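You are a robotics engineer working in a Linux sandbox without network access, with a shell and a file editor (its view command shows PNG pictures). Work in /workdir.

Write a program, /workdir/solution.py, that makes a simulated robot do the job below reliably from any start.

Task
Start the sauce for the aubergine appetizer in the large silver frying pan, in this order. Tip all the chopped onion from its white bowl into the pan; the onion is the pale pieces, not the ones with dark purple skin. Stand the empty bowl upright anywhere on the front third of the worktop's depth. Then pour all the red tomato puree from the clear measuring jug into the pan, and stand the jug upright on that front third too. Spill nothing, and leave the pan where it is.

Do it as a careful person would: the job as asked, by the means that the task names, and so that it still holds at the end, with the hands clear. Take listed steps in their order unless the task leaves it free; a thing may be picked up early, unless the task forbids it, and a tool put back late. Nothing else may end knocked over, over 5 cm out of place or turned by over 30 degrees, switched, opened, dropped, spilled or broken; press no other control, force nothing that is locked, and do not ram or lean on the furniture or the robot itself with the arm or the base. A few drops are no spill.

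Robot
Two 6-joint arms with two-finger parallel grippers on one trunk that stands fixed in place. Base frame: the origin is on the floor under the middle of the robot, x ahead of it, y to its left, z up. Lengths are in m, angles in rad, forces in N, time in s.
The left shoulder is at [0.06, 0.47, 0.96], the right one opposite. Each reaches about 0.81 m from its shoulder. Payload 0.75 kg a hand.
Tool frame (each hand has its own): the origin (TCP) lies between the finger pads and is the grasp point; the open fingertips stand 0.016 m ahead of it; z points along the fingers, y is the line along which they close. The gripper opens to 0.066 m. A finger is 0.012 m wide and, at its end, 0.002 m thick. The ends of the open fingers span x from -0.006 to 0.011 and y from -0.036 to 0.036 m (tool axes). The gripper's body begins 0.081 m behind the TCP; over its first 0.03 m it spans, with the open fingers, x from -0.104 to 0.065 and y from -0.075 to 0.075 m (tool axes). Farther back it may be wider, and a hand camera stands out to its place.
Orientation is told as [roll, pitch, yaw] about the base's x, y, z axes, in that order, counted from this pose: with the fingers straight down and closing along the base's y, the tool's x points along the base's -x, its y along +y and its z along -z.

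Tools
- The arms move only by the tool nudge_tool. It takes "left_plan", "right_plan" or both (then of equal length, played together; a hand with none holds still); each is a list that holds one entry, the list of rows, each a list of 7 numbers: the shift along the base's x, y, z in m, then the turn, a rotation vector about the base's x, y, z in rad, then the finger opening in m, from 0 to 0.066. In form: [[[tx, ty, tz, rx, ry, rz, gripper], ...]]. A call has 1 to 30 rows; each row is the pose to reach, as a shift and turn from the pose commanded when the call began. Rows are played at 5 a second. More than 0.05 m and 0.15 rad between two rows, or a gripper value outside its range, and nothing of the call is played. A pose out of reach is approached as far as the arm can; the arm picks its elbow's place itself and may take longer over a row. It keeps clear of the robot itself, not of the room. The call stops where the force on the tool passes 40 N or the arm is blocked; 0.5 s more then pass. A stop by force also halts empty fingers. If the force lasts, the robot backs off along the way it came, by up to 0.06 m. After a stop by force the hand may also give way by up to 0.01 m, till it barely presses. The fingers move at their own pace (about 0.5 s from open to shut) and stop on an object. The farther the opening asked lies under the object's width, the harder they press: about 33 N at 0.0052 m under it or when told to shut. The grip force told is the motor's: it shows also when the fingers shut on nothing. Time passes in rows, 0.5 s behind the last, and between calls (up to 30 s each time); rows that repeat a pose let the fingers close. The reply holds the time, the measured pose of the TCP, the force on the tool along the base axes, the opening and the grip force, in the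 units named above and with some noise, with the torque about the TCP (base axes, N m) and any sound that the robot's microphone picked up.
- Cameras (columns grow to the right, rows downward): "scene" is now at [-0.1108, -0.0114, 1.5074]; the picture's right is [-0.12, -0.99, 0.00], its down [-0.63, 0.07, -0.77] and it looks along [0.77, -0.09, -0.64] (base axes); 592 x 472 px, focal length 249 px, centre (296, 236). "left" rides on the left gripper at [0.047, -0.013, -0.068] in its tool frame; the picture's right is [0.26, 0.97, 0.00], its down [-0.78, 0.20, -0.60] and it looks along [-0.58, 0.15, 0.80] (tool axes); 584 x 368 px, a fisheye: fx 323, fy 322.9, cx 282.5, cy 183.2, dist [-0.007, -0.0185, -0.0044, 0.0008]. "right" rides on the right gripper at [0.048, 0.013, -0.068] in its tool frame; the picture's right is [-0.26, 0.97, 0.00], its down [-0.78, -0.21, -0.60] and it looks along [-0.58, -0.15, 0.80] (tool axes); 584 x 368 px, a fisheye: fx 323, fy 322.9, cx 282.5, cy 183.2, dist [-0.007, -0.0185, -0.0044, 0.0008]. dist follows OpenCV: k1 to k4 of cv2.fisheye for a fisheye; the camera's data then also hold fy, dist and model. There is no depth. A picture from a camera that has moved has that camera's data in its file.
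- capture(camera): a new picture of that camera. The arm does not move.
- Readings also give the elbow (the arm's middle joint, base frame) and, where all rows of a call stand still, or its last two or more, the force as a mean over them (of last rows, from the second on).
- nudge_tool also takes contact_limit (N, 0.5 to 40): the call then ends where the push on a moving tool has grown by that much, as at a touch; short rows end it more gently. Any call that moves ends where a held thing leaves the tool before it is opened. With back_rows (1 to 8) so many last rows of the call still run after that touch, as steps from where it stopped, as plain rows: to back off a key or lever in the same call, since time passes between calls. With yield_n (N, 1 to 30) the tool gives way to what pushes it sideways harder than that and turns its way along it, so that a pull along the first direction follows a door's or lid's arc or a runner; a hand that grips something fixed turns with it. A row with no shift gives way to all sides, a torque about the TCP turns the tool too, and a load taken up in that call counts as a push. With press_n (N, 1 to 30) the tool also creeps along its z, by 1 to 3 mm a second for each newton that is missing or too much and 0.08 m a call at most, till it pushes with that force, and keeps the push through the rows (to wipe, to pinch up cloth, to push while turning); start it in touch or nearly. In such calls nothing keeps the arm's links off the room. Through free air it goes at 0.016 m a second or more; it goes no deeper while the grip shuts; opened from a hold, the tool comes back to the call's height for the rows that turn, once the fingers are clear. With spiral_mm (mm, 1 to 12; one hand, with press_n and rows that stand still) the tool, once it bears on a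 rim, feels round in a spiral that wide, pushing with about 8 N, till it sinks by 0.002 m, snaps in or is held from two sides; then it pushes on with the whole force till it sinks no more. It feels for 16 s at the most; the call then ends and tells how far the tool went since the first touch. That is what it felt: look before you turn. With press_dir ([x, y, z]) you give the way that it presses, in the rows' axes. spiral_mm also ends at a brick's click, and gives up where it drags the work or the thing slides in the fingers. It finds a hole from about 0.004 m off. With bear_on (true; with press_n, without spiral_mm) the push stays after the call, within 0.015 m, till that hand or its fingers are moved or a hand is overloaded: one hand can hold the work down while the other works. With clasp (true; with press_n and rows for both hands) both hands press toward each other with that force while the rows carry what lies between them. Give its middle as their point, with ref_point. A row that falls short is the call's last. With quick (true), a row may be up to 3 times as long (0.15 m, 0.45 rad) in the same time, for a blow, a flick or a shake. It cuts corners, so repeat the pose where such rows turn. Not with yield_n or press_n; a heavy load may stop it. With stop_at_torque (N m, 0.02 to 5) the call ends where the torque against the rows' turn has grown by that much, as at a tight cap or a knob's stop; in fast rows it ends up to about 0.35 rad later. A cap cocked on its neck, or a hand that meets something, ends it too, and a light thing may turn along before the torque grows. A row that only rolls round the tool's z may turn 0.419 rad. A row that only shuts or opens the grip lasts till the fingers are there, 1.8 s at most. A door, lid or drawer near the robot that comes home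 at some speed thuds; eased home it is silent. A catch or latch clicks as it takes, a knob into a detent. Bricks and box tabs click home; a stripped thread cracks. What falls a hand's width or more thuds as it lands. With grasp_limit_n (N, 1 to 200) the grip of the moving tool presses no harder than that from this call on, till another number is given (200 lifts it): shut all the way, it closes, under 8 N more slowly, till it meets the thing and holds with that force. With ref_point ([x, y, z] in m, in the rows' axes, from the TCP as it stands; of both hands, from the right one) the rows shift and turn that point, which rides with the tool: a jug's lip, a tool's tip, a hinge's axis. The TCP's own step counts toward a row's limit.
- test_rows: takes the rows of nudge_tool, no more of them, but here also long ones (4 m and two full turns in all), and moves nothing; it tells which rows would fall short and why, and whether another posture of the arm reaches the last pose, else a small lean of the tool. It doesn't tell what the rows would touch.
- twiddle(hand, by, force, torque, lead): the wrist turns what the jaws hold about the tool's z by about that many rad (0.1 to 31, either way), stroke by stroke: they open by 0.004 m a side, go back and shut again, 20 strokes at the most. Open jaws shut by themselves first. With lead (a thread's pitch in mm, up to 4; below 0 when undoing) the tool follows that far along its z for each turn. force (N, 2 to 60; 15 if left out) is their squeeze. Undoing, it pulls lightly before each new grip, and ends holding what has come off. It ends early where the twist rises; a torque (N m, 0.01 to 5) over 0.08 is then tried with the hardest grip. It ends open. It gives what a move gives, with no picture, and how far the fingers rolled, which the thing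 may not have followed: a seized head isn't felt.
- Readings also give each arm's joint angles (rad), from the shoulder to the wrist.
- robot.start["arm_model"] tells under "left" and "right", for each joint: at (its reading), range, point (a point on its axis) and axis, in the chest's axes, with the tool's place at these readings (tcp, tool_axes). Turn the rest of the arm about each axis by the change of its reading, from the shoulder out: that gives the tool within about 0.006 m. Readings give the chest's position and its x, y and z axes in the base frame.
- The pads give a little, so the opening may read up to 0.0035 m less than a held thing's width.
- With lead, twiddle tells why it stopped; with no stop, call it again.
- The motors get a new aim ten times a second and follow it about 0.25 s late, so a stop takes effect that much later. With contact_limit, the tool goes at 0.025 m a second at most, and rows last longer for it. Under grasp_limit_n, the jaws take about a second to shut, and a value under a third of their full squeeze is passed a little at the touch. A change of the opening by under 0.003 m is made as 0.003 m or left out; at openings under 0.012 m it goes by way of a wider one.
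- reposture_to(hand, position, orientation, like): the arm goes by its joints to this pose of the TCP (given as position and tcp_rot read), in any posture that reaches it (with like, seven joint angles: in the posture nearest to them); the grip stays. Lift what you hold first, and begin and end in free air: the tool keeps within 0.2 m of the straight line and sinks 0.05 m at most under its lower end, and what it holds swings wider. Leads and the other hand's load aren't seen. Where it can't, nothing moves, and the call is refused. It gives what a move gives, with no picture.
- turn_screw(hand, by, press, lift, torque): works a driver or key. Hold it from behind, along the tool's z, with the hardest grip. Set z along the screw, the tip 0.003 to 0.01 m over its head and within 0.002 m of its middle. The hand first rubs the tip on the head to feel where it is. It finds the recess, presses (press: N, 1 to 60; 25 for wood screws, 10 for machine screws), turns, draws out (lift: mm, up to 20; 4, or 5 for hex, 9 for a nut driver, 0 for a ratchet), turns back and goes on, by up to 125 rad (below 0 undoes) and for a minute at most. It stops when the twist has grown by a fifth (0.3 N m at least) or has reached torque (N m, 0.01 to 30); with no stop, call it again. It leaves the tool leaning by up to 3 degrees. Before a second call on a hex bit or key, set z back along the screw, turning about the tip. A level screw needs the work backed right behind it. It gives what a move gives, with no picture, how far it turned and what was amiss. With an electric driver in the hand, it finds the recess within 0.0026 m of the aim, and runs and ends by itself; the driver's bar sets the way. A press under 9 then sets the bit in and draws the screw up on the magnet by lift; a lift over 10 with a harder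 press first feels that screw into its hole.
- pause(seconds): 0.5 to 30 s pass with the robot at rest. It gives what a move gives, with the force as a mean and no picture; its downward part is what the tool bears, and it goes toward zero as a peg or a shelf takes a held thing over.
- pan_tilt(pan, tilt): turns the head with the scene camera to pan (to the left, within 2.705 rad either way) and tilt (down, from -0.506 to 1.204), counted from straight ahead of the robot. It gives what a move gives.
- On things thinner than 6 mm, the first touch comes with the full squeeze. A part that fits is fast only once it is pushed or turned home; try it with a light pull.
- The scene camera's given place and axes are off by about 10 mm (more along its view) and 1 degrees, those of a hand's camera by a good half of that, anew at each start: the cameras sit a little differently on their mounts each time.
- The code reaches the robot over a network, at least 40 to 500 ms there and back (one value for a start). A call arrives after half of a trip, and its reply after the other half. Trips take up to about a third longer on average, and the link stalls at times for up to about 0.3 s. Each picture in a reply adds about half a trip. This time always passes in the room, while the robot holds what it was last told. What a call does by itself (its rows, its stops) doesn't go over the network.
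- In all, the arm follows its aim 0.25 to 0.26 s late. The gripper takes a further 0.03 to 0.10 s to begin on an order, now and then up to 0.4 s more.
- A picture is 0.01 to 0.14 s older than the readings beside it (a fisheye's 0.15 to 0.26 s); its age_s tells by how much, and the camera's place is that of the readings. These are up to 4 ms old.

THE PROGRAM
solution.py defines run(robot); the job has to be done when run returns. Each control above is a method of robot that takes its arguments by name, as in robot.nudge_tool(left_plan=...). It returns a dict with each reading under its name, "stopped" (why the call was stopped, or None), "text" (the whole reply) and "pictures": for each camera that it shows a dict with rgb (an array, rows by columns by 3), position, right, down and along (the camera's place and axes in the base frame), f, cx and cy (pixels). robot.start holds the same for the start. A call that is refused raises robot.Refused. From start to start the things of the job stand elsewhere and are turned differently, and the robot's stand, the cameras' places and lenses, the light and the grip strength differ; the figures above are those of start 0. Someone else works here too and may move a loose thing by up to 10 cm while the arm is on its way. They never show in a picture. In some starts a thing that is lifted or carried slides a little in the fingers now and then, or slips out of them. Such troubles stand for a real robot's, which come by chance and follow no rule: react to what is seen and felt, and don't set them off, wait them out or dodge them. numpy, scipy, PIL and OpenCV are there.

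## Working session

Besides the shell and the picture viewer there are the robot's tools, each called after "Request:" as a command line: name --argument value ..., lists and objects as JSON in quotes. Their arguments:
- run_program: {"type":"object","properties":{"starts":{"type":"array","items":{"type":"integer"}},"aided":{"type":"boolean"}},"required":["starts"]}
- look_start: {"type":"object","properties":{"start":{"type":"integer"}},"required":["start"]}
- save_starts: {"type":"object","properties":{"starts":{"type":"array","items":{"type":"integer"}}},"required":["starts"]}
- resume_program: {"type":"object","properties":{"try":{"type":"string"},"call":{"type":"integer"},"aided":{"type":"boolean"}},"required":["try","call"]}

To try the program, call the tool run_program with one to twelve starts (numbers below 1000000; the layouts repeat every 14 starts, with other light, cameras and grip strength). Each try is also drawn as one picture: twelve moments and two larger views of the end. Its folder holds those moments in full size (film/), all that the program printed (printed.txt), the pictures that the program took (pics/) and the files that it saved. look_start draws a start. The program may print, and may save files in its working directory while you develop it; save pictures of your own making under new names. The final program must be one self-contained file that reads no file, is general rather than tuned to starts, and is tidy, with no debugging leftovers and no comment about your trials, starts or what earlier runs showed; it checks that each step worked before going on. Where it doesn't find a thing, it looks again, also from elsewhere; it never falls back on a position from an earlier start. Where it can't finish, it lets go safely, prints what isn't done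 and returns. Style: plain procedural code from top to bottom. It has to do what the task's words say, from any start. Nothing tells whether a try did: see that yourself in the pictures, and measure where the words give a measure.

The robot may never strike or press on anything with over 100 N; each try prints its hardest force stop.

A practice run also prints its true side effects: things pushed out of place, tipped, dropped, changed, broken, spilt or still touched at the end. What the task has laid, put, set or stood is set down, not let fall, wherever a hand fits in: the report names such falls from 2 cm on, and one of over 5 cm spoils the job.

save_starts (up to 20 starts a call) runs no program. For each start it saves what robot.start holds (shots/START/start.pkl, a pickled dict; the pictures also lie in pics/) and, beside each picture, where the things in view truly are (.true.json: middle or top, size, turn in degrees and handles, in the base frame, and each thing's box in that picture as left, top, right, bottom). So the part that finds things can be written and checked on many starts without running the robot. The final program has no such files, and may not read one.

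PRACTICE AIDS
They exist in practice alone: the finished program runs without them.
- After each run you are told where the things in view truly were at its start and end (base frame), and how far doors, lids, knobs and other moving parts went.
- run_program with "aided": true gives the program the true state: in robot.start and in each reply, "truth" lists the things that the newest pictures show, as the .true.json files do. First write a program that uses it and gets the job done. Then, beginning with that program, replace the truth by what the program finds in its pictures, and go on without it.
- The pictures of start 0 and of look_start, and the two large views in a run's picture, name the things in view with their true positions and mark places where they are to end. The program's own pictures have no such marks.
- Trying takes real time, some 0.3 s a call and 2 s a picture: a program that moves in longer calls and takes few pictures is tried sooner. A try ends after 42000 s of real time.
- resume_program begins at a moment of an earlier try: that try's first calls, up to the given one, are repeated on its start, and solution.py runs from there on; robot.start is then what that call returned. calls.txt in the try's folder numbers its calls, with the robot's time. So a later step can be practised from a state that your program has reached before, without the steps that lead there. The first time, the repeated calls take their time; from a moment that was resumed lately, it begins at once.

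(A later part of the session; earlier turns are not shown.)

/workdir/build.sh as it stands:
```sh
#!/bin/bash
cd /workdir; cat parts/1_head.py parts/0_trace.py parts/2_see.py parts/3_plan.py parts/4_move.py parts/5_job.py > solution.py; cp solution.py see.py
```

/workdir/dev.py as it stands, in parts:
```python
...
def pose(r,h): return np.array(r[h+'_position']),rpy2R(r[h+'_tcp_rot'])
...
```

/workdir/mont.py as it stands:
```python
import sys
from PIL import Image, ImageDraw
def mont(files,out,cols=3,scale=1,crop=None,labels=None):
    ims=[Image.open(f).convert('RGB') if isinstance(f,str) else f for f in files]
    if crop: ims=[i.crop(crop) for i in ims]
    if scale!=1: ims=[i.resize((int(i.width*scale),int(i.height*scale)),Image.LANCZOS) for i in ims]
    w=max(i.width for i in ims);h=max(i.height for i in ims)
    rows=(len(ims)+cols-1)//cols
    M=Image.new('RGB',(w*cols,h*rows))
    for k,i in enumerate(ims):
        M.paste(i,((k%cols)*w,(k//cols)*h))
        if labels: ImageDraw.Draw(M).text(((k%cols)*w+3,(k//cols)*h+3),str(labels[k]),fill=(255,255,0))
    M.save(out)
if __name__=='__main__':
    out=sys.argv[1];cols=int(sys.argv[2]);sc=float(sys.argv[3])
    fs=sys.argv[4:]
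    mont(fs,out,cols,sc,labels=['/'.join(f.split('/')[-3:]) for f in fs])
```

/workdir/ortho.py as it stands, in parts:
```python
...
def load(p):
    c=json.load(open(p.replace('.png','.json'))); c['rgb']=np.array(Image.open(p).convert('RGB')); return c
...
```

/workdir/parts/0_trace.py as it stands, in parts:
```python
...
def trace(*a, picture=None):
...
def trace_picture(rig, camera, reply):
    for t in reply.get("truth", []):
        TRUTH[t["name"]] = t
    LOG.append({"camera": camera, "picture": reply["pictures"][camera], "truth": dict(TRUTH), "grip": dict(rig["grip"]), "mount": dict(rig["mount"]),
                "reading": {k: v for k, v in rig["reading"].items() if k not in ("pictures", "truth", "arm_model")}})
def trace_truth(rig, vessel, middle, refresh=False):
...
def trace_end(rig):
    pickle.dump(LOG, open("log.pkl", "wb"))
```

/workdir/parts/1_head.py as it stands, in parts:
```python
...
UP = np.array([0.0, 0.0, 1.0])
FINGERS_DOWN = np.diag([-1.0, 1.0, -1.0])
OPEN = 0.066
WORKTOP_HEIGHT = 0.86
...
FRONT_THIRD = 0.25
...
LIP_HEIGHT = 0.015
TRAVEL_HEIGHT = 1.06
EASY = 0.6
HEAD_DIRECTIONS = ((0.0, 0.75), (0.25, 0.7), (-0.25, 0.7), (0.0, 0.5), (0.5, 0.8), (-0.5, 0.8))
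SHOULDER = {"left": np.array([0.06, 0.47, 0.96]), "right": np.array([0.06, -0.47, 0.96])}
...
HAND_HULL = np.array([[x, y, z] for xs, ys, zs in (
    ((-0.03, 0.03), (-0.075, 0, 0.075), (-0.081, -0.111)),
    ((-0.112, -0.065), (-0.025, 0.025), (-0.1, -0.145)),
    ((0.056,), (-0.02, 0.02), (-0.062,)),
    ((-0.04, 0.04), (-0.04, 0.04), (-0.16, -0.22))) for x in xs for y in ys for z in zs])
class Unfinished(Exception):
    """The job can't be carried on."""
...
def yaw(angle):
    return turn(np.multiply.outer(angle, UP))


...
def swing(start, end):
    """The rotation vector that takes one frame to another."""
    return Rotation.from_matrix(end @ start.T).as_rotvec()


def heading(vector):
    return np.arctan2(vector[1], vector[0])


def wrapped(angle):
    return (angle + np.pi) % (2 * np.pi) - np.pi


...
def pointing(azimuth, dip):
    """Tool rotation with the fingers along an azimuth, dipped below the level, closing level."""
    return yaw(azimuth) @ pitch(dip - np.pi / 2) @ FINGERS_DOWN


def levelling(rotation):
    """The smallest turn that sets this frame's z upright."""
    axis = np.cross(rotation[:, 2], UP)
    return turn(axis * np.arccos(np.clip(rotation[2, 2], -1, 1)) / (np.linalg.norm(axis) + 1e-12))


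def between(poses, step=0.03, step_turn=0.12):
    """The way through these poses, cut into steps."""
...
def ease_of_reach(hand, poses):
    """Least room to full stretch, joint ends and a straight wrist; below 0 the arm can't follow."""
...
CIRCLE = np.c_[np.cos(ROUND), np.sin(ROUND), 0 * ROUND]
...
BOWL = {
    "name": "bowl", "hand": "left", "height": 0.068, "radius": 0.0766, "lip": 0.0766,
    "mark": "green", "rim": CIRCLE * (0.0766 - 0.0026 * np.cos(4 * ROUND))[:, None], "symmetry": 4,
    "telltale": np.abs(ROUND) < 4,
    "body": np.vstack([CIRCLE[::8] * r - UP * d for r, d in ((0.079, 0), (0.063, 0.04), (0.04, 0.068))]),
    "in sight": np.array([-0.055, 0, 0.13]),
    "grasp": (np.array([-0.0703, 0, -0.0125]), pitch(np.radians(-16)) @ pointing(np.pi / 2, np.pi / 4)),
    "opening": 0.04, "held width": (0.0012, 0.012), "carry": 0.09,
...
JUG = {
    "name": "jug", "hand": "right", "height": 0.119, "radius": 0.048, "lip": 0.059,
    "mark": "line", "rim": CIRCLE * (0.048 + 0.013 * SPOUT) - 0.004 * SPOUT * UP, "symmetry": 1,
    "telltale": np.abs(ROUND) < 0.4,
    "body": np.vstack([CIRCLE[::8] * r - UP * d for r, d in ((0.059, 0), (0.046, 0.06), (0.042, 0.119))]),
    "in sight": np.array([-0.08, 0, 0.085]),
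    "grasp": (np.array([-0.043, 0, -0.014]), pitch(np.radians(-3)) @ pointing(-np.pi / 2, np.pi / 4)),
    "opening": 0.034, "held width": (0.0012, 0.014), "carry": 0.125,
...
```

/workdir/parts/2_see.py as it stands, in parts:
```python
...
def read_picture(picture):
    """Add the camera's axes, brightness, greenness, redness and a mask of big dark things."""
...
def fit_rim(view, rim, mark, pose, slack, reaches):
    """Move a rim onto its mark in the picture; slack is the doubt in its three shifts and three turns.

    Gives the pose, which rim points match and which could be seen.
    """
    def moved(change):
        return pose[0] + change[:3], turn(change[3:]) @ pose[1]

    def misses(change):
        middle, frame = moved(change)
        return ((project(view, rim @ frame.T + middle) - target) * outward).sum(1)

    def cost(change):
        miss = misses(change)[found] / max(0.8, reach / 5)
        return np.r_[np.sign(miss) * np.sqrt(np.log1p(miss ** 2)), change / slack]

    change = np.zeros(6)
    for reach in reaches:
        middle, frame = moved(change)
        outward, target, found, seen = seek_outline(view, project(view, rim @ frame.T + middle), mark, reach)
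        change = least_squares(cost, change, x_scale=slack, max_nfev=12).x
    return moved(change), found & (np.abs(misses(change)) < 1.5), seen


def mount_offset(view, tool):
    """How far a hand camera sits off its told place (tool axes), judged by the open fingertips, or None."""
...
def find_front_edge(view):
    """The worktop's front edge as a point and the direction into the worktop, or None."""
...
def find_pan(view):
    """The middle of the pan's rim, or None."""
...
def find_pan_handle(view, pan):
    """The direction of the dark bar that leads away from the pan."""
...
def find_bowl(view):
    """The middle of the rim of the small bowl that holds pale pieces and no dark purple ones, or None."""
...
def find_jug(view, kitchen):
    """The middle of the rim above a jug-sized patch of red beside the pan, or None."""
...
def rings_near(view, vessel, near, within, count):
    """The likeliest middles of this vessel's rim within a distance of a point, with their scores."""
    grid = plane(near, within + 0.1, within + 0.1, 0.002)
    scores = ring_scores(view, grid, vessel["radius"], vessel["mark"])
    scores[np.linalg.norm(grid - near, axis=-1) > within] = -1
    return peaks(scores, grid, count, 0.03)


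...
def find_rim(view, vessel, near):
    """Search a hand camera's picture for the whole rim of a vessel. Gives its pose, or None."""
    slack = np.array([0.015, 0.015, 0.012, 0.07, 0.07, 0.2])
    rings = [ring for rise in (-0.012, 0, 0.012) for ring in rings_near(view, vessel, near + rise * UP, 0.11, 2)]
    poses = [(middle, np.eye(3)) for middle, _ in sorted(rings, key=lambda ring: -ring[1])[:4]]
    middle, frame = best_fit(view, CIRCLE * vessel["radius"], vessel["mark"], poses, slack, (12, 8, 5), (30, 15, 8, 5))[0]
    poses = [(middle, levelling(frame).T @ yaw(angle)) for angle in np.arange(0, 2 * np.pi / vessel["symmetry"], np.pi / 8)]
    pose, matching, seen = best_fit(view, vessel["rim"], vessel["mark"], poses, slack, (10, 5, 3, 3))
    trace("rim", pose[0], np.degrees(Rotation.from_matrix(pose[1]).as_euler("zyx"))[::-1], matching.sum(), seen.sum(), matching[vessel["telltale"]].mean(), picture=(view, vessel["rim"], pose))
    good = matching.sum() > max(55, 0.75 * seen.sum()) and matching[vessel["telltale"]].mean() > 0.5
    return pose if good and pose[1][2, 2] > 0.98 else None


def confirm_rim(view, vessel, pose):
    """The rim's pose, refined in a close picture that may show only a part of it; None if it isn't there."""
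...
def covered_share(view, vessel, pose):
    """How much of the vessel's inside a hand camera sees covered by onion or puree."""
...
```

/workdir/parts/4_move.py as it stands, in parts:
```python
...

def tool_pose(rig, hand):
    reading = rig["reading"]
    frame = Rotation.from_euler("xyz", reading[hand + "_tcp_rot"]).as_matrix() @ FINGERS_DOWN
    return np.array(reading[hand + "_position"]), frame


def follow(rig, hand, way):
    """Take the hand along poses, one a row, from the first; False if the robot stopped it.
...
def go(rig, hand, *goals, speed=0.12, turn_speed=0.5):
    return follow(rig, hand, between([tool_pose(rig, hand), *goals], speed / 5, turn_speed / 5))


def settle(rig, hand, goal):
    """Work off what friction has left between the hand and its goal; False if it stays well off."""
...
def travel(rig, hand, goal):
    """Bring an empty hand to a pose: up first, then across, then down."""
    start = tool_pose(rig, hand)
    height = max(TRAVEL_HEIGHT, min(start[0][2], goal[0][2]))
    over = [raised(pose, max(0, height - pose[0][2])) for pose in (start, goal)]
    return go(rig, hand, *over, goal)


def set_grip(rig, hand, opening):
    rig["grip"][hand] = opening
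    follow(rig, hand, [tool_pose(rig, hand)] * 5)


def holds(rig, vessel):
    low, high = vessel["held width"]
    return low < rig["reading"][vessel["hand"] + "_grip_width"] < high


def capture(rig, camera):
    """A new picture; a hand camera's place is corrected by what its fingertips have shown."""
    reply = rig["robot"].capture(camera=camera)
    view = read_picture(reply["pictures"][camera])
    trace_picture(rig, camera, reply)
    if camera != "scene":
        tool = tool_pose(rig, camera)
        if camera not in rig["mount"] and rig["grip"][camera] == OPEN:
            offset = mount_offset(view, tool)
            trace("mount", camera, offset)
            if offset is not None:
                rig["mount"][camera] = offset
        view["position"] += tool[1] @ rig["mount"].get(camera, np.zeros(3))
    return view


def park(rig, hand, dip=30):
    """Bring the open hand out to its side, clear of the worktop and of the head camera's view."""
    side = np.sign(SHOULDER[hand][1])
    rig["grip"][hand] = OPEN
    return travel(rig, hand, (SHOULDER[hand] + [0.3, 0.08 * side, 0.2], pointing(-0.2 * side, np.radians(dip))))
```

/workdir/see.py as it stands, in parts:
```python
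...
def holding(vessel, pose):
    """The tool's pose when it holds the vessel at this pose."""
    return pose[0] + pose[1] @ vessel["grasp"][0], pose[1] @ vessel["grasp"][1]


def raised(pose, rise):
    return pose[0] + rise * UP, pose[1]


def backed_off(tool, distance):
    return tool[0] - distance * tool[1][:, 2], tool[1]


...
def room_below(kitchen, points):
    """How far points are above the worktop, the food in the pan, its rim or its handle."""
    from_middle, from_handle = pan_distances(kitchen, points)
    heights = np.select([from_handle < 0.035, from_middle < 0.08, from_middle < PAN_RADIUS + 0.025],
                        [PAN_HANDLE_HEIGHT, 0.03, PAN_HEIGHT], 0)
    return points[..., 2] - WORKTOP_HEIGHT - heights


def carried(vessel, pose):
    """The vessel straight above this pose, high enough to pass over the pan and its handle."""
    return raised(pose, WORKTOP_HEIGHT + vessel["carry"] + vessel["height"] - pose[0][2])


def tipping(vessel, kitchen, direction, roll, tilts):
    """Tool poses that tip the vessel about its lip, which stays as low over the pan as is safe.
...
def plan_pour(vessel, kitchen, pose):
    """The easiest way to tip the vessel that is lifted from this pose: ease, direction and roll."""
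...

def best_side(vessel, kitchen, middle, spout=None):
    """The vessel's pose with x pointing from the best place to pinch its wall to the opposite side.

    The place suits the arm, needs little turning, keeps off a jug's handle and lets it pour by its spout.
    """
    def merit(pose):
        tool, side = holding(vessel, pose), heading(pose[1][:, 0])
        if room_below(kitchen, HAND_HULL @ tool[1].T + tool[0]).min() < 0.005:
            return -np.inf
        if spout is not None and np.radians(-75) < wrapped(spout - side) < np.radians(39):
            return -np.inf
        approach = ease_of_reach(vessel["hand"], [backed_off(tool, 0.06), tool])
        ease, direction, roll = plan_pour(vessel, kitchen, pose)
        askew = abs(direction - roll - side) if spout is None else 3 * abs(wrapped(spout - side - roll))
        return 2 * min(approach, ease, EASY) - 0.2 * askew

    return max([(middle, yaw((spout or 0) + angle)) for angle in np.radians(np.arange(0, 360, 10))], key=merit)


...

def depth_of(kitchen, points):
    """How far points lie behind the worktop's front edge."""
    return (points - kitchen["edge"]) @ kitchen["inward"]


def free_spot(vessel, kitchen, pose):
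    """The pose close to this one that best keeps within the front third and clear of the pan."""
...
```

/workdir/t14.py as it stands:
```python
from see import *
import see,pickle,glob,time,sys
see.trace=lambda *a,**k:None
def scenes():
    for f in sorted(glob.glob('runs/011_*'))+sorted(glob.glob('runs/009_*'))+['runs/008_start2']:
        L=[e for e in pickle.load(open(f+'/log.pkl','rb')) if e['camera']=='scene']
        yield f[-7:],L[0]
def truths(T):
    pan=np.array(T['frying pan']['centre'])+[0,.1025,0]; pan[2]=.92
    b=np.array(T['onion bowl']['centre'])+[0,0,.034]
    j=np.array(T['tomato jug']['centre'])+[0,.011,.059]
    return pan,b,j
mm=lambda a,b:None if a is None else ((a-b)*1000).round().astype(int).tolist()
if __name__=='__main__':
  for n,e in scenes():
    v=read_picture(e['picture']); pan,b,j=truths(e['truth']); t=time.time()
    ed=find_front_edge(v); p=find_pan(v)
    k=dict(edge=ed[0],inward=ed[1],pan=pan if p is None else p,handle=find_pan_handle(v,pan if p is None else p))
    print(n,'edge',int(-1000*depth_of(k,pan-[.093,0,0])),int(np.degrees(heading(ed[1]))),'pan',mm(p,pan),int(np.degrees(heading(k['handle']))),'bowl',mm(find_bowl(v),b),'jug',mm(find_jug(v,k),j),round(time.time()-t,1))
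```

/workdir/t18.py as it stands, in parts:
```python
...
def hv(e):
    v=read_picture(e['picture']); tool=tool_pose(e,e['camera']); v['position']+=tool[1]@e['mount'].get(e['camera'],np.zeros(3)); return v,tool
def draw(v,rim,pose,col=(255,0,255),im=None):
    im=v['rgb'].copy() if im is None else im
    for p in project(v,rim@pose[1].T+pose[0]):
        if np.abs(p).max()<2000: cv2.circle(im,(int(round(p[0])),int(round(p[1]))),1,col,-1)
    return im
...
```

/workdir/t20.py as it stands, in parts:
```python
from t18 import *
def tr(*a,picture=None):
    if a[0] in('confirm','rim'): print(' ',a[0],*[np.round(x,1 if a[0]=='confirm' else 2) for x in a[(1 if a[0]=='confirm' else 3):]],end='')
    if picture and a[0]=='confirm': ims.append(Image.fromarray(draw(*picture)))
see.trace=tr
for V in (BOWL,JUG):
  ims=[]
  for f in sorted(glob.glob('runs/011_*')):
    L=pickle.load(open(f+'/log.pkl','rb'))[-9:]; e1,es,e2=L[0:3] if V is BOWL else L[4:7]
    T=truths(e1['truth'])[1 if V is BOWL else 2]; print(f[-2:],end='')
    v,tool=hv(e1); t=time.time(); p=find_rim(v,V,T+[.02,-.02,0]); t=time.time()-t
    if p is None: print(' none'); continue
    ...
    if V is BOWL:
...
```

View /workdir/v/mb.png

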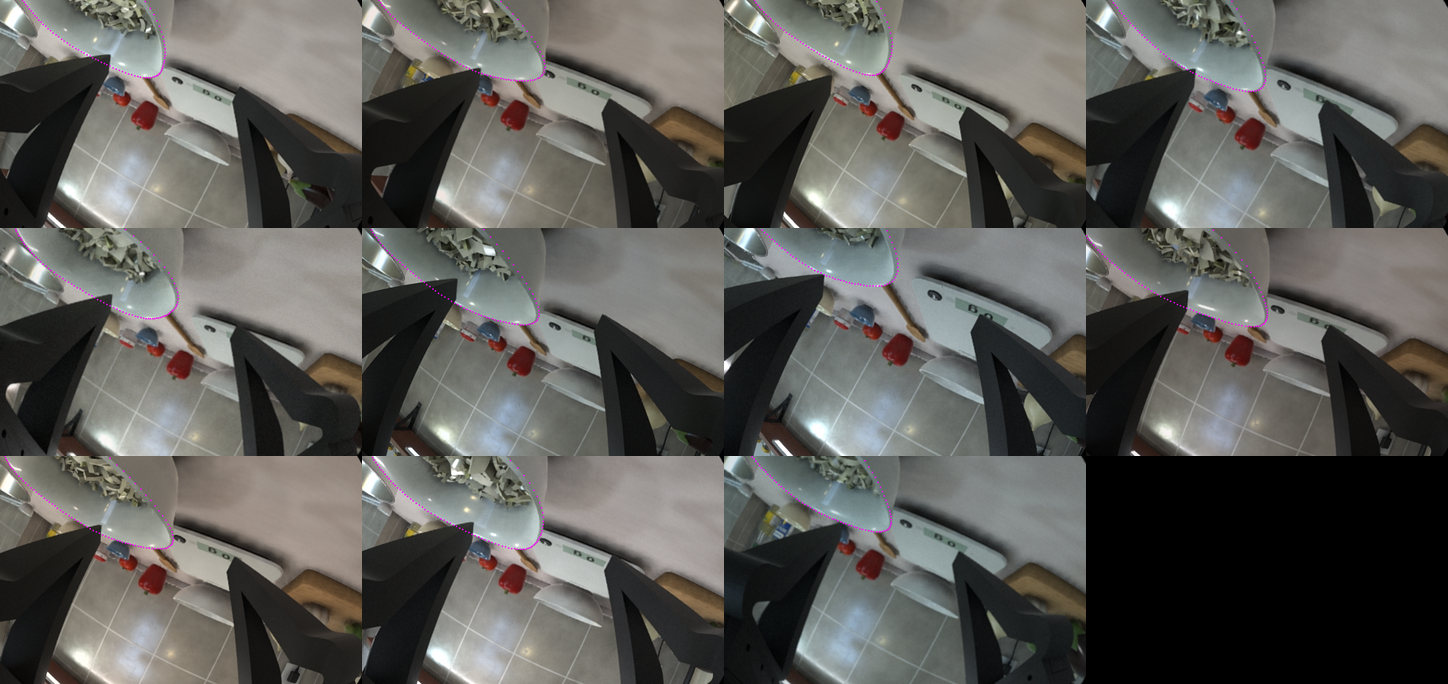

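```bash
cd /workdir && cat > t21.py <<'E'
from t18 import *
ims=[]
L=pickle.load(open('runs/011_start37/log.pkl','rb'))[-9:]; v,tool=hv(L[0]); T=truths(L[0]['truth'])[1]
g=v['green']; im=np.clip((g-np.median(g))*900+128,0,255).astype(np.uint8); ims.append(Image.fromarray(draw(v,BOWL['rim'],(T,np.eye(3)),im=np.dstack([im]*3).copy())))
for r in (-.012,0,.012): print(rings_near(v,BOWL,T+r*UP,.11,2))
for s in (28,32,37):
    L=pickle.load(open('runs/011_start%d/log.pkl'%s,'rb'))[-9:]; v,tool=hv(L[4]); im=v['rgb'].copy(); im[v['hidden']>0]//=2
    for c,col in (((-.08,0,.085),(255,0,255)),((-.08,-.015,.125),(0,255,0)),((-.06,-.012,.13),(0,255,255))):
        draw(v,CIRCLE*.061,(tool[0]+tool[1]@np.array(c),np.eye(3)),col,im)
    ims.append(Image.fromarray(im))
mont(ims,'v/m.png',2,1)
E
python3 t21.py
```

```text
[(array([0.494, 0.212, 0.917]), np.float32(0.26868916)), (array([0.466, 0.224, 0.917]), np.float32(0.23185834))]
[(array([0.472, 0.226, 0.929]), np.float32(0.44292808)), (array([0.562, 0.28 , 0.929]), np.float32(0.12808545))]
[(array([0.464, 0.23 , 0.941]), np.float32(0.57083833)), (array([0.542, 0.282, 0.941]), np.float32(0.13509952))]
```

View /workdir/v/m.png

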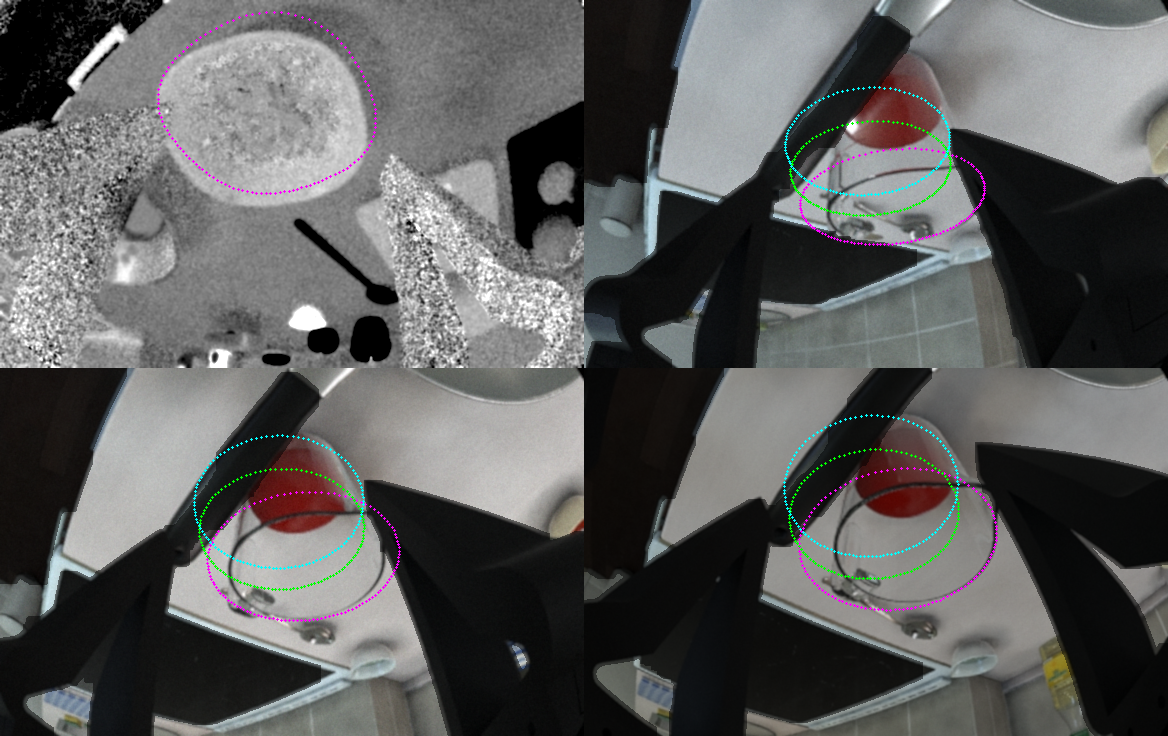

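```bash
cd /workdir && python3 - <<'E'
p='parts/2_see.py'; s=open(p).read()
s=s.replace("found & (np.abs(misses(change)) < 1.5), seen","found & (np.abs(misses(change)) < reach / 2), seen")
s=s.replace("poses, slack, (12, 8, 5), (30, 15, 8, 5))[0]","poses, slack, (12, 8), (30, 15, 8))[0]")
open(p,'w').write(s)
p='parts/1_head.py'; s=open(p).read()
s=s.replace('''    "in sight": np.array([-0.055, 0, 0.13]),
''','''    "in sight": np.array([-0.055, 0, 0.13]), "look turn": 0,
''').replace('''    "in sight": np.array([-0.08, 0, 0.085]),
''','''    "in sight": np.array([-0.065, -0.012, 0.12]), "look turn": -55,
''')
open(p,'w').write(s)
p='parts/3_plan.py'; s=open(p).read()
i=s.index("def best_side"); j=s.index("def depth_of")
s=s[:i]+'''def best_side(vessel, kitchen, rim):
    """The vessel's pose with x pointing from the best place to pinch its wall to the opposite side.

    The place suits the arm, needs little turning, keeps off a jug's handle and lets it pour by its spout.
    """
    def merit(pose):
        tool, side = holding(vessel, pose), heading(pose[1][:, 0])
        spout = wrapped(heading(rim[1][:, 0]) - side)
        approach = ease_of_reach(vessel["hand"], [backed_off(tool, READY), tool])
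        if (approach < 0 or room_below(kitchen, HAND_HULL @ tool[1].T + tool[0]).min() < 0.005
                or vessel is JUG and np.radians(-75) < spout < np.radians(39)):
            return -np.inf
        ease, direction, roll = plan_pour(vessel, kitchen, pose)
        askew = 3 * abs(wrapped(spout - roll)) if vessel is JUG else abs(direction - roll - side)
        return 2 * min(approach, ease, EASY) - 0.2 * askew

    poses = [(rim[0], rim[1] @ yaw(angle)) for angle in np.radians(np.arange(0, 360, 10))]
    merits = [merit(pose) for pose in poses]
    if max(merits) == -np.inf:
        raise Unfinished("the %s is out of the arm's reach" % vessel["name"])
    return poses[np.argmax(merits)]


def viewpoint(vessel, middle, misses):
    """A tool pose from which the hand camera sees the whole rim; after misses, from another side and farther off."""
    hand = vessel["hand"]
    azimuth = heading(middle - SHOULDER[hand]) + np.radians(vessel["look turn"] + (0, 25, -25)[misses])
    frames = [pointing(azimuth + angle, dip) for dip in np.radians([80, 72, 64, 56])
              for angle in np.radians([0, -15, 15, -30, 30])]
    poses = [(middle - frame @ vessel["in sight"] * (1 + 0.15 * misses), frame) for frame in frames]
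    return max(poses, key=lambda tool: min(ease_of_reach(hand, [tool]), EASY))


'''+s[j:]
open(p,'w').write(s)
p='parts/1_head.py'; s=open(p).read()
s=s.replace("TRAVEL_HEIGHT = 1.06\n","READY = 0.07\nTRAVEL_HEIGHT = 1.06\n")
open(p,'w').write(s)
E
./build.sh; python3 t20.py | head -12 | cut -c1-50; cat > t9.py <<'E'
from see import *
import time
for px in (.45,.5,.55):
  for py in (0,-.05):
    k=dict(pan=np.r_[px,py,.92],handle=np.array([0,-1.,0]),edge=np.array([px-.093,0,.83]),inward=np.array([1.,0,0]))
    for V,off,y in ((BOWL,[.06,.27,.008],0),(JUG,[.065,-.271,.059],83)):
        t=time.time(); m=k['pan']+off; pose=best_side(V,k,(m,yaw(np.radians(y)))); t=time.time()-t
        e,d,r=plan_pour(V,k,pose); out=[]
        for a in range(3):
            vp=viewpoint(V,m,a); z=vp[1][:,2]; out.append('az%d dip%d e%.1f'%(np.degrees(heading(z)),round(np.degrees(np.arcsin(-z[2]))),ease_of_reach(V['hand'],[vp])))
        print(px,py,V['name'],'side',round(np.degrees(heading(pose[1][:,0]))),'az',round(np.degrees(heading(holding(V,pose)[1][:,2]))),'ease %.1f dir %d roll %d t%.1f'%(e,np.degrees(d),round(np.degrees(r)),t),out,((free_spot(V,k,pose)[0]-m)*1000).round())
E
python3 t9.py
```

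```text
28  rim 110 110 0.92[-1, 0, 0] 77 0.7  confirm [-1
29  rim 108 108 0.9[2, 2, 0] 28 0.4  confirm [-6. 
30  rim 116 116 0.97[0, 0, -2] 60 0.4  confirm [-1
31  rim 101 106 0.84[-5, -6, 1] 0 0.4  confirm [ 0
32  rim 105 105 0.88[0, 1, 1] 48 0.4  confirm [-0.
33  rim 107 108 0.89[1, -1, 2] 20 0.4  confirm [-1
34  rim 101 105 0.84[1, 0, -2] 6 0.4  confirm [-12
35  rim 101 108 0.84[-1, 2, 1] 1 0.4  confirm [6.1
36  rim 110 110 0.92[3, 2, 1] 23 0.4  confirm [-4.
37  rim 107 109 0.89[1, -4, 2] 75 0.4  confirm [ 2
38  rim 107 107 0.89[-1, -1, 0] -14 0.4  confirm [
39  rim 100 110 0.83[0, 0, -2] 4 0.4  confirm [-7.
0.45 0 bowl side -110 az -35 ease 0.9 dir -133 roll -30 t0.9 ['az-23 dip80 e3.3', 'az1 dip80 e2.9', 'az-48 dip80 e2.8'] [0. 0. 0.]
0.45 0 jug side 43 az -44 ease 2.1 dir 138 roll 30 t0.3 ['az-31 dip80 e1.3', 'az-6 dip80 e2.1', 'az-26 dip80 e1.2'] [20.  0.  0.]
0.45 -0.05 bowl side -120 az -45 ease 1.2 dir -144 roll -30 t0.6 ['az-29 dip80 e2.8', 'az-4 dip80 e2.5', 'az-54 dip80 e2.4'] [0. 0. 0.]
0.45 -0.05 jug side 43 az -44 ease 1.9 dir 138 roll 30 t0.3 ['az-36 dip80 e1.6', 'az-11 dip80 e2.4', 'az-46 dip80 e0.8'] [20.  0.  0.]
0.5 0 bowl side -110 az -35 ease 1.0 dir -128 roll -30 t0.8 ['az-21 dip80 e2.3', 'az3 dip80 e2.0', 'az-46 dip80 e2.0'] [0. 0. 0.]
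0.5 0 jug side 43 az -44 ease 1.8 dir 138 roll 30 t0.3 ['az-18 dip80 e1.0', 'az-8 dip80 e1.2', 'az-28 dip72 e1.0'] [20.  0.  0.]
0.5 -0.05 bowl side -120 az -45 ease 1.4 dir -138 roll -30 t0.6 ['az-26 dip80 e1.9', 'az-1 dip80 e1.6', 'az-51 dip80 e1.5'] [0. 0. 0.]
0.5 -0.05 jug side 43 az -44 ease 2.1 dir 132 roll 30 t0.3 ['az-38 dip80 e0.7', 'az-13 dip80 e1.5', 'az-33 dip72 e1.3'] [20.  0.  0.]
0.55 0 bowl side -110 az -35 ease 1.3 dir -128 roll -30 t0.5 ['az-19 dip80 e1.3', 'az5 dip80 e1.1', 'az-44 dip80 e1.0'] [0. 0. 0.]
0.55 0 jug side 43 az -44 ease 0.9 dir 132 roll 30 t0.2 ['az-20 dip72 e0.8', 'az4 dip80 e0.7', 'az-30 dip64 e0.8'] [20.  0.  0.]
0.55 -0.05 bowl side -110 az -35 ease 1.1 dir -133 roll -30 t0.5 ['az-24 dip80 e0.9', 'az0 dip80 e0.7', 'az-49 dip80 e0.6'] [0. 0. 0.]
0.55 -0.05 jug side 43 az -44 ease 1.5 dir 138 roll 30 t0.2 ['az-9 dip80 e0.8', 'az0 dip80 e1.0', 'az-34 dip64 e1.1'] [20.  0.  0.]
```

```bash
cd /workdir && python3 - <<'E'
p='parts/4_move.py'; s=open(p).read()
s=s.replace('''def tool_pose(rig, hand):
    reading = rig["reading"]
    frame = Rotation.from_euler("xyz", reading[hand + "_tcp_rot"]).as_matrix() @ FINGERS_DOWN
    return np.array(reading[hand + "_position"]), frame
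''','''def tool_pose(rig, hand):
    """The hand's pose as read, turned by the lean that its camera has shown."""
    reading = rig["reading"]
    frame = Rotation.from_euler("xyz", reading[hand + "_tcp_rot"]).as_matrix() @ FINGERS_DOWN
    return np.array(reading[hand + "_position"]), rig["lean"][hand] @ frame
''')
i=s.index("def capture"); j=s.index("def park")
s=s[:i]+'''def capture(rig, camera):
    """A new picture, with the camera's place corrected by what has been learnt about it."""
    reply = rig["robot"].capture(camera=camera)
    view = read_picture(reply["pictures"][camera])
    trace_picture(rig, camera, reply)
    if camera == "scene":
        return dict(view, position=view["position"] + rig["head shift"])
    (place, frame), lean = tool_pose(rig, camera), rig["lean"][camera]
    view.update(position=place + lean @ (view["position"] - place), axes=lean @ view["axes"])
    if camera not in rig["mount"] and rig["grip"][camera] == OPEN:
        offset = mount_offset(view, (place, frame))
        if offset is not None:
            rig["mount"][camera] = offset
    return dict(view, position=view["position"] + frame @ rig["mount"].get(camera, np.zeros(3)))


'''+s[j:]
open(p,'w').write(s)
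p='parts/0_trace.py'; s=open(p).read()
s=s.replace('''"mount": dict(rig["mount"]),''','''"mount": dict(rig["mount"]), "lean": dict(rig["lean"]), "head shift": rig["head shift"].copy(),''')
open(p,'w').write(s)
E
cat > parts/5_job.py <<'E'
# ---------------------------------------------------------------- the job

def get_ready(rig):
    """Park both hands and learn how their cameras sit."""
    for hand in SHOULDER:
        for dip in (30, 45, 15, 60):
            if not park(rig, hand, dip):
                raise Unfinished("the %s hand can't move aside" % hand)
            capture(rig, hand)
            if hand in rig["mount"]:
                break


def survey(rig, vessel, stood_at, first):
    """Find the worktop's edge, the pan and the vessel with the head camera, from several directions if need be.

    An emptied vessel is sought around the place where it was stood.
    """
    for pan, tilt in HEAD_DIRECTIONS[first:] + HEAD_DIRECTIONS[:first]:
        rig["reading"] = rig["robot"].pan_tilt(pan=pan, tilt=tilt)
        view = capture(rig, "scene")
        edge, middle = find_front_edge(view), find_pan(view)
        if edge is None or middle is None:
            continue
        kitchen = {"edge": edge[0], "inward": edge[1], "pan": middle, "handle": find_pan_handle(view, middle)}
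        if stood_at is not None:
            seen = rings_near(view, vessel, stood_at, 0.14, 1)[0][0]
        else:
            seen = find_bowl(view) if vessel is BOWL else find_jug(view, kitchen)
        trace("survey", kitchen["edge"], kitchen["inward"], kitchen["pan"], kitchen["handle"], seen)
        if seen is not None:
            return kitchen, seen
    raise Unfinished("the worktop, the pan or the %s can't be seen" % vessel["name"])


def correct_head(rig, kitchen, bowl):
    """Shift the head camera and its findings so that it shows the bowl where the hand has just found it."""
    seen, score = rings_near(capture(rig, "scene"), BOWL, bowl, 0.06, 1)[0]
    if score > 0.25:
        shift = (bowl - seen) * [1, 1, 0]
        rig["head shift"] = rig["head shift"] + shift
        kitchen.update(edge=kitchen["edge"] + shift, pan=kitchen["pan"] + shift)
    trace("head", score, rig["head shift"], "pan", kitchen["pan"], "edge", kitchen["edge"])


def levelled(rig, hand, rim):
    """Set a rim that a hand camera has seen level, and keep the turn as that hand's lean."""
    place, upright = tool_pose(rig, hand)[0], levelling(rim[1])
    rig["lean"][hand] = upright @ rig["lean"][hand]
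    return place + upright @ (rim[0] - place), upright @ rim[1]


def locate(rig, vessel, middle):
    """Look for the vessel from above, with its hand's camera.

    Gives the rim's pose and whether there is food in it, or None if it doesn't stand upright there.
    """
    hand, misses = vessel["hand"], 0
    rig["grip"][hand] = OPEN
    for _ in range(6):
        travel(rig, hand, viewpoint(vessel, middle, misses))
        view = capture(rig, hand)
        rim = find_rim(view, vessel, middle)
        if rim is None or abs(rim[0][2] - WORKTOP_HEIGHT - vessel["height"]) > 0.035:
            misses += 1
            if misses > 2:
                break
            continue
        filled = covered_share(view, vessel, rim) > 0.02
        trace("covered", covered_share(view, vessel, rim))
        rim = levelled(rig, hand, rim)
        trace("look", rim[0], np.degrees(heading(rim[1][:, 0])), "lean", np.degrees(swing(np.eye(3), rig["lean"][hand])))
        trace_truth(rig, vessel, rim[0])
        if np.linalg.norm(rim[0] - middle) < 0.025:
            return rim, filled
        middle = np.r_[rim[0][:2], middle[2]]
    return None


def take(rig, vessel, kitchen, rim, seen_twice):
    """Pinch the vessel's wall if a last close look still shows it there, or two looks from above agreed.

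    Gives the pose that it is held at, or None.
    """
    hand, pose = vessel["hand"], best_side(vessel, kitchen, rim)
    ready = backed_off(holding(vessel, pose), READY)
    if not (go(rig, hand, raised(ready, 0.03)) and go(rig, hand, ready, speed=0.05) and settle(rig, hand, ready)):
        return None
    close = confirm_rim(capture(rig, hand), vessel, rim)
    if close is not None:
        pose = (levelled(rig, hand, close)[0], pose[1])
    elif not seen_twice:
        return None
    trace_truth(rig, vessel, pose[0])
    tool = holding(vessel, pose)
    set_grip(rig, hand, vessel["opening"])
    for goal in (backed_off(tool, 0.055), backed_off(tool, 0.02), tool):
        if not (go(rig, hand, goal, speed=0.04) and settle(rig, hand, goal)):
            return None
    set_grip(rig, hand, 0.0)
    trace_truth(rig, vessel, pose[0], True)
    return pose if holds(rig, vessel) else None


def lift(rig, vessel, pose, spot):
    """Raise the vessel off the worktop and on to carrying height over the free spot."""
    way = [holding(vessel, goal) for goal in (raised(pose, 0.015), raised(spot, 0.05), carried(vessel, spot))]
    done = go(rig, vessel["hand"], *way, speed=0.06) and holds(rig, vessel)
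    trace_truth(rig, vessel, None, True)
    return done


def bring_to_pan(rig, vessel, kitchen, spot, tilts):
    """Carry the vessel over the pan, following the pan if it was moved. Gives the way to tip it, or None."""
    hand, height = vessel["hand"], holding(vessel, carried(vessel, spot))[0][2]
    for _ in range(3):
        ease, direction, roll = plan_pour(vessel, kitchen, spot)
        trace("plan", ease, np.degrees(direction), np.degrees(roll))
        way = tipping(vessel, kitchen, direction, roll, tilts)
        over = raised(way[0], max(0, height - way[0][0][2]))
        if ease < 0 or not (go(rig, hand, over, speed=0.08, turn_speed=0.35) and holds(rig, vessel)):
            return None
        pan = find_pan(capture(rig, "scene"))
        trace("pan now", pan if pan is None else (pan - kitchen["pan"]) * 1000)
        trace_truth(rig, vessel, None)
        if pan is None or not 0.025 < np.linalg.norm(pan - kitchen["pan"]) < 0.15:
            return [over] + way
        kitchen["pan"] = pan
    return None


def pour(rig, vessel, kitchen, spot):
    """Empty the vessel over the pan and bring it upright again; False if that was cut short."""
    hand = vessel["hand"]
    stages = zip(vessel["tilts"], vessel["tilts"][1:], vessel["tilt rates"])
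    tilts = np.radians(np.concatenate([np.arange(start, end, rate / 5) for start, end, rate in stages]))
    way = bring_to_pan(rig, vessel, kitchen, spot, tilts)
    if way is None:
        return False
    over, *way = way
    shake = [way[np.searchsorted(tilts, tilts[-1] - np.radians(12))], way[-1]] * vessel["shakes"]
    done = (go(rig, hand, way[0], speed=0.06) and holds(rig, vessel) and follow(rig, hand, way)
            and follow(rig, hand, between([way[-1], *shake], 0.04, 0.11) + [way[-1]] * 10))
    trace_truth(rig, vessel, None, True)
    reached = np.argmin([np.linalg.norm(swing(frame, tool_pose(rig, hand)[1])) for _, frame in way])
    stops = np.searchsorted(tilts, np.arange(tilts[reached], 0, -0.1))
    go(rig, hand, *[raised(way[at], 0.03) for at in stops], raised(over, 0.01), speed=0.2, turn_speed=0.6)
    return done


def stand(rig, vessel, spot):
    """Carry the vessel over the spot and lower it until the worktop stops it."""
    hand, tool = vessel["hand"], holding(vessel, spot)
    above = holding(vessel, carried(vessel, spot))
    if tool_pose(rig, hand)[0][2] > tool[0][2] + 0.03:
        go(rig, hand, above, speed=0.1)
        settle(rig, hand, above)
        go(rig, hand, raised(tool, 0.025), speed=0.06)
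    stalls, owed = 0, 0.0
    for _ in range(30):
        height = tool_pose(rig, hand)[0][2]
        if not (holds(rig, vessel) and go(rig, hand, raised(tool, height - 0.006 - tool[0][2]))):
            return
        sunk = height - tool_pose(rig, hand)[0][2]
        stalls, owed = (stalls + 1 if sunk < 0.002 else 0), owed + 0.006 - sunk
        if stalls >= (2 if height - tool[0][2] < 0.008 else 3):
            break
    trace_truth(rig, vessel, None, True)
    go(rig, hand, raised(tool_pose(rig, hand), np.clip(owed - 0.005, 0, 0.02)))
    trace_truth(rig, vessel, None, True)


def let_go(rig, vessel):
    """Open the fingers, draw the hand back the way it came and raise it over the rim."""
    hand = vessel["hand"]
    set_grip(rig, hand, vessel["opening"])
    clear = backed_off(tool_pose(rig, hand), 0.06)
    go(rig, hand, clear, raised(clear, max(0, WORKTOP_HEIGHT + vessel["height"] + 0.06 - clear[0][2])), speed=0.06)


def empty_and_stand(rig, vessel):
    """Empty one vessel into the pan and stand it on the front third, until a look from above shows both done."""
    hand, surveys, pours = vessel["hand"], 0, 0
    middle = stood_at = last_rim = None
    for _ in range(8):
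        if middle is None:
            kitchen, middle = survey(rig, vessel, stood_at, surveys)
            surveys += 1
        found = locate(rig, vessel, middle)
        if found is None:
            middle = None
            park(rig, hand)
            continue
        rim, filled = found
        middle = np.r_[rim[0][:2], middle[2]]
        emptied = pours > 0 and not filled
        if emptied and abs(depth_of(kitchen, middle) - FRONT_THIRD / 2) + vessel["radius"] < FRONT_THIRD / 2:
            park(rig, hand)
            return
        if pours > 2 and not emptied:
            raise Unfinished("some food stays in the %s" % vessel["name"])
        if vessel is BOWL and pours == 0:
            correct_head(rig, kitchen, middle)
        seen_twice = last_rim is not None and np.linalg.norm(rim[0] - last_rim[0]) < 0.01
        pose, last_rim = take(rig, vessel, kitchen, rim, seen_twice), rim
        if pose is not None:
            spot, last_rim = free_spot(vessel, kitchen, pose), None
            if lift(rig, vessel, pose, spot) and not emptied and pour(rig, vessel, kitchen, spot):
                pours += 1
            if holds(rig, vessel):
                spot = free_spot(vessel, kitchen, spot)
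                stand(rig, vessel, spot)
                middle = np.r_[spot[0][:2], middle[2]]
            stood_at = middle if pours else None
        if rig["grip"][hand] < OPEN:
            let_go(rig, vessel)
    raise Unfinished("the %s could not be emptied and stood down" % vessel["name"])


def run(robot):
    rig = {"robot": robot, "reading": robot.start, "grip": {"left": OPEN, "right": OPEN},
           "lean": {"left": np.eye(3), "right": np.eye(3)}, "mount": {}, "head shift": np.zeros(3)}
    to_do = [BOWL, JUG]
    try:
        get_ready(rig)
        while to_do:
            empty_and_stand(rig, to_do[0])
            to_do.pop(0)
        print("Done: the onion and the puree are in the pan; the bowl and the jug stand on the front third.")
    except (Unfinished, robot.Refused) as reason:
        print("Not done: emptying and standing the %s (%s)." % (" and the ".join(v["name"] for v in to_do), reason))
        for hand in SHOULDER:
            if rig["grip"][hand] > 0:
                park(rig, hand)
    trace_end(rig)
E
python3 - <<'E'
p='/workdir/parts/4_move.py'; s=open(p).read()
s=s.replace('''    """Bring an empty hand to a pose: up first, then across, then down."""
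    start = tool_pose(rig, hand)
''','''    """Bring an empty hand to a pose; on a long way up first, then across, then down."""
    start = tool_pose(rig, hand)
    if np.linalg.norm(goal[0] - start[0]) < 0.15 and goal[0][2] > start[0][2] - 0.03:
        return go(rig, hand, goal)
''')
open(p,'w').write(s)
E
./build.sh; cat > t22.py <<'E'
from t14 import *
for f in sorted(glob.glob('runs/009_*'))+['runs/008_start2']:
    out=[]
    for e in pickle.load(open(f+'/log.pkl','rb')):
        if e['camera']=='scene':
            v=read_picture(e['picture']); r=mm(find_pan(v),truths(e['truth'])[0]); out.append(r and tuple(r[:2]))
    print(f[-2:],*out)
E
python3 t22.py
```

```text
14 (-13, 5) (-13, 6) (-13, 5) (-13, 5) (-14, -1) (4, 5) (-13, 5) (-13, 4) (-13, 4) (-13, 4) (-12, 3) (-11, 3) None (286, 678) (-10, 4) (-7, 6) (-16, 11) (-10, -1)
15 (-21, -12) (-21, -12) (-22, -12) (-21, -12) (-21, -14) (-18, -15) (-21, -14) (-21, -12) (-21, -14) (-21, -13) (-21, -13) (-21, -13) (-23, -6) (-3, -14) (-21, -8) (-22, -8)
17 (-27, 6) (-27, 6) (-27, 5) (-27, 6) (-27, 4) (-13, 6) (-27, 6) (-27, 5) (-27, 5) (-27, 6) (-27, 6) (-27, 5) (-28, 6) (-29, 8) (-14, 4) (-15, 5) (-15, 5)
21 (32, -16) (29, -18) (28, -11) (20, -13) (20, -13) (31, -16) (29, -18) (29, -12) (20, -13) (34, -20) (32, -10)
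t2 (-33, 20) (-33, 20) (-33, 20) (-33, 20) (-21, 19) (-21, 18) (-34, 20) (-34, 20) (-22, 17) (-34, 20) (-22, 17) (-22, 17) (-34, 20) (-34, 20) (-34, 20) (-22, 17) (-22, 17) (-22, 17) (-22, 17) (-35, 19) (-21, 17) (-23, 17) (-23, 17) (-23, 17) (-23, 17) (-23, 17) (-23, 17) (-23, 17) (-23, 17) (-23, 17)
```

```bash
cd /workdir && sed -i 's/not 0.025 < np.linalg.norm(pan/not 0.03 < np.linalg.norm(pan/' parts/5_job.py && ./build.sh && python3 -c "import see"
```

```text
(no output)
```

Request:
run_program --starts '[14,17,21]' --aided true

```text
start 14: the program ran to its end; ended at 207 s after 130 calls; force stops 0; side effects: none; picture: runs/012_start14/film.png
truly, at the start (base frame, m): onion bowl middle [0.574, 0.279, 0.895], turned 169.0 degrees; frying pan middle [0.55, -0.103, 0.905], turned -90.0 degrees; worktop top [0.582, 0.264, 0.86], turned -90.0 degrees; tomato jug middle [0.615, -0.282, 0.92], turned -90.0 degrees
truly, at the end (base frame, m): onion bowl middle [0.568, 0.278, 0.895], turned 167.0 degrees; frying pan middle [0.549, -0.103, 0.905], turned -91.0 degrees; worktop top [0.582, 0.264, 0.86], turned -90.0 degrees; tomato jug middle [0.637, -0.322, 0.92], turned -136.0 degrees; oven temperature knob middle [0.432, -0.607, 0.811], turned to 0.0 degrees (shut 0.0, open 250.0); oven mode knob middle [0.432, -0.722, 0.811], turned to 0.0 degrees (shut 0.0, open 120.0); aubergine bowl middle [0.58, 0.8, 0.903], turned -90.0 degrees
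truly, parts that move: oven temperature knob turns from 0 (shut) to 250 (open) degrees: 0 at the start, 0 to 0 on the way, 0 at the end; oven mode knob turns from 0 (shut) to 120 (open) degrees: 0 at the start, 0 to 0 on the way, 0 at the end; kitchen scale tare button slides from 0 (shut) to 2 (open) mm: -0 at the start, -0 to -0 on the way, -0 at the end; top narrow drawer slides from 0 (shut) to 380 (open) mm: 0 at the start, 0 to 0 on the way, 0 at the end; second narrow drawer slides from 0 (shut) to 380 (open) mm: 0 at the start, 0 to 0 on the way, 0 at the end
Done: the onion and the puree are in the pan; the bowl and the jug stand on the front third.

start 17: the program ran to its end; ended at 208 s after 129 calls; force stops 0; side effects: none; picture: runs/012_start17/film.png
truly, at the start (base frame, m): onion bowl middle [0.567, 0.223, 0.895], turned 7.0 degrees; frying pan middle [0.5, -0.153, 0.905], turned -90.0 degrees; worktop top [0.532, 0.214, 0.86], turned -90.0 degrees; tomato jug middle [0.565, -0.332, 0.92], turned -90.0 degrees
truly, at the end (base frame, m): onion bowl middle [0.548, 0.23, 0.895], turned 3.0 degrees; frying pan middle [0.5, -0.153, 0.905], turned -90.0 degrees; worktop top [0.532, 0.214, 0.86], turned -90.0 degrees; tomato jug middle [0.565, -0.332, 0.92], turned -90.0 degrees; oven temperature knob middle [0.382, -0.657, 0.811], turned to 0.0 degrees (shut 0.0, open 250.0); aubergine bowl middle [0.53, 0.75, 0.903], turned -90.0 degrees; oven mode knob middle [0.382, -0.772, 0.811], turned to 0.0 degrees (shut 0.0, open 120.0)
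truly, parts that move: oven temperature knob turns from 0 (shut) to 250 (open) degrees: 0 at the start, 0 to 0 on the way, 0 at the end; oven mode knob turns from 0 (shut) to 120 (open) degrees: 0 at the start, 0 to 0 on the way, 0 at the end; kitchen scale tare button slides from 0 (shut) to 2 (open) mm: -0 at the start, -0 to -0 on the way, -0 at the end; top narrow drawer slides from 0 (shut) to 380 (open) mm: 0 at the start, 0 to 0 on the way, 0 at the end
Not done: emptying and standing the jug (the jug could not be emptied and stood down).

start 21: the program ran to its end; ended at 214 s after 136 calls; force stops 0; side effects: none; picture: runs/012_start21/film.png
truly, at the start (base frame, m): onion bowl middle [0.618, 0.218, 0.895], turned 3.0 degrees; frying pan middle [0.55, -0.153, 0.905], turned -90.0 degrees; worktop top [0.582, 0.214, 0.86], turned -90.0 degrees; tomato jug middle [0.615, -0.332, 0.92], turned -90.0 degrees
truly, at the end (base frame, m): onion bowl middle [0.575, 0.225, 0.895], turned 3.0 degrees; frying pan middle [0.55, -0.153, 0.905], turned -90.0 degrees; worktop top [0.582, 0.214, 0.86], turned -90.0 degrees; tomato jug middle [0.615, -0.332, 0.92], turned -90.0 degrees; oven temperature knob middle [0.432, -0.657, 0.811], turned to 0.0 degrees (shut 0.0, open 250.0); aubergine bowl middle [0.58, 0.75, 0.903], turned -90.0 degrees; oven mode knob middle [0.432, -0.772, 0.811], turned to 0.0 degrees (shut 0.0, open 120.0)
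truly, parts that move: oven temperature knob turns from 0 (shut) to 250 (open) degrees: 0 at the start, 0 to 0 on the way, 0 at the end; oven mode knob turns from 0 (shut) to 120 (open) degrees: 0 at the start, 0 to 0 on the way, 0 at the end; kitchen scale tare button slides from 0 (shut) to 2 (open) mm: -0 at the start, -0 to -0 on the way, -0 at the end; top narrow drawer slides from 0 (shut) to 380 (open) mm: 0 at the start, 0 to 0 on the way, 0 at the end
Not done: emptying and standing the jug (the jug could not be emptied and stood down).
```

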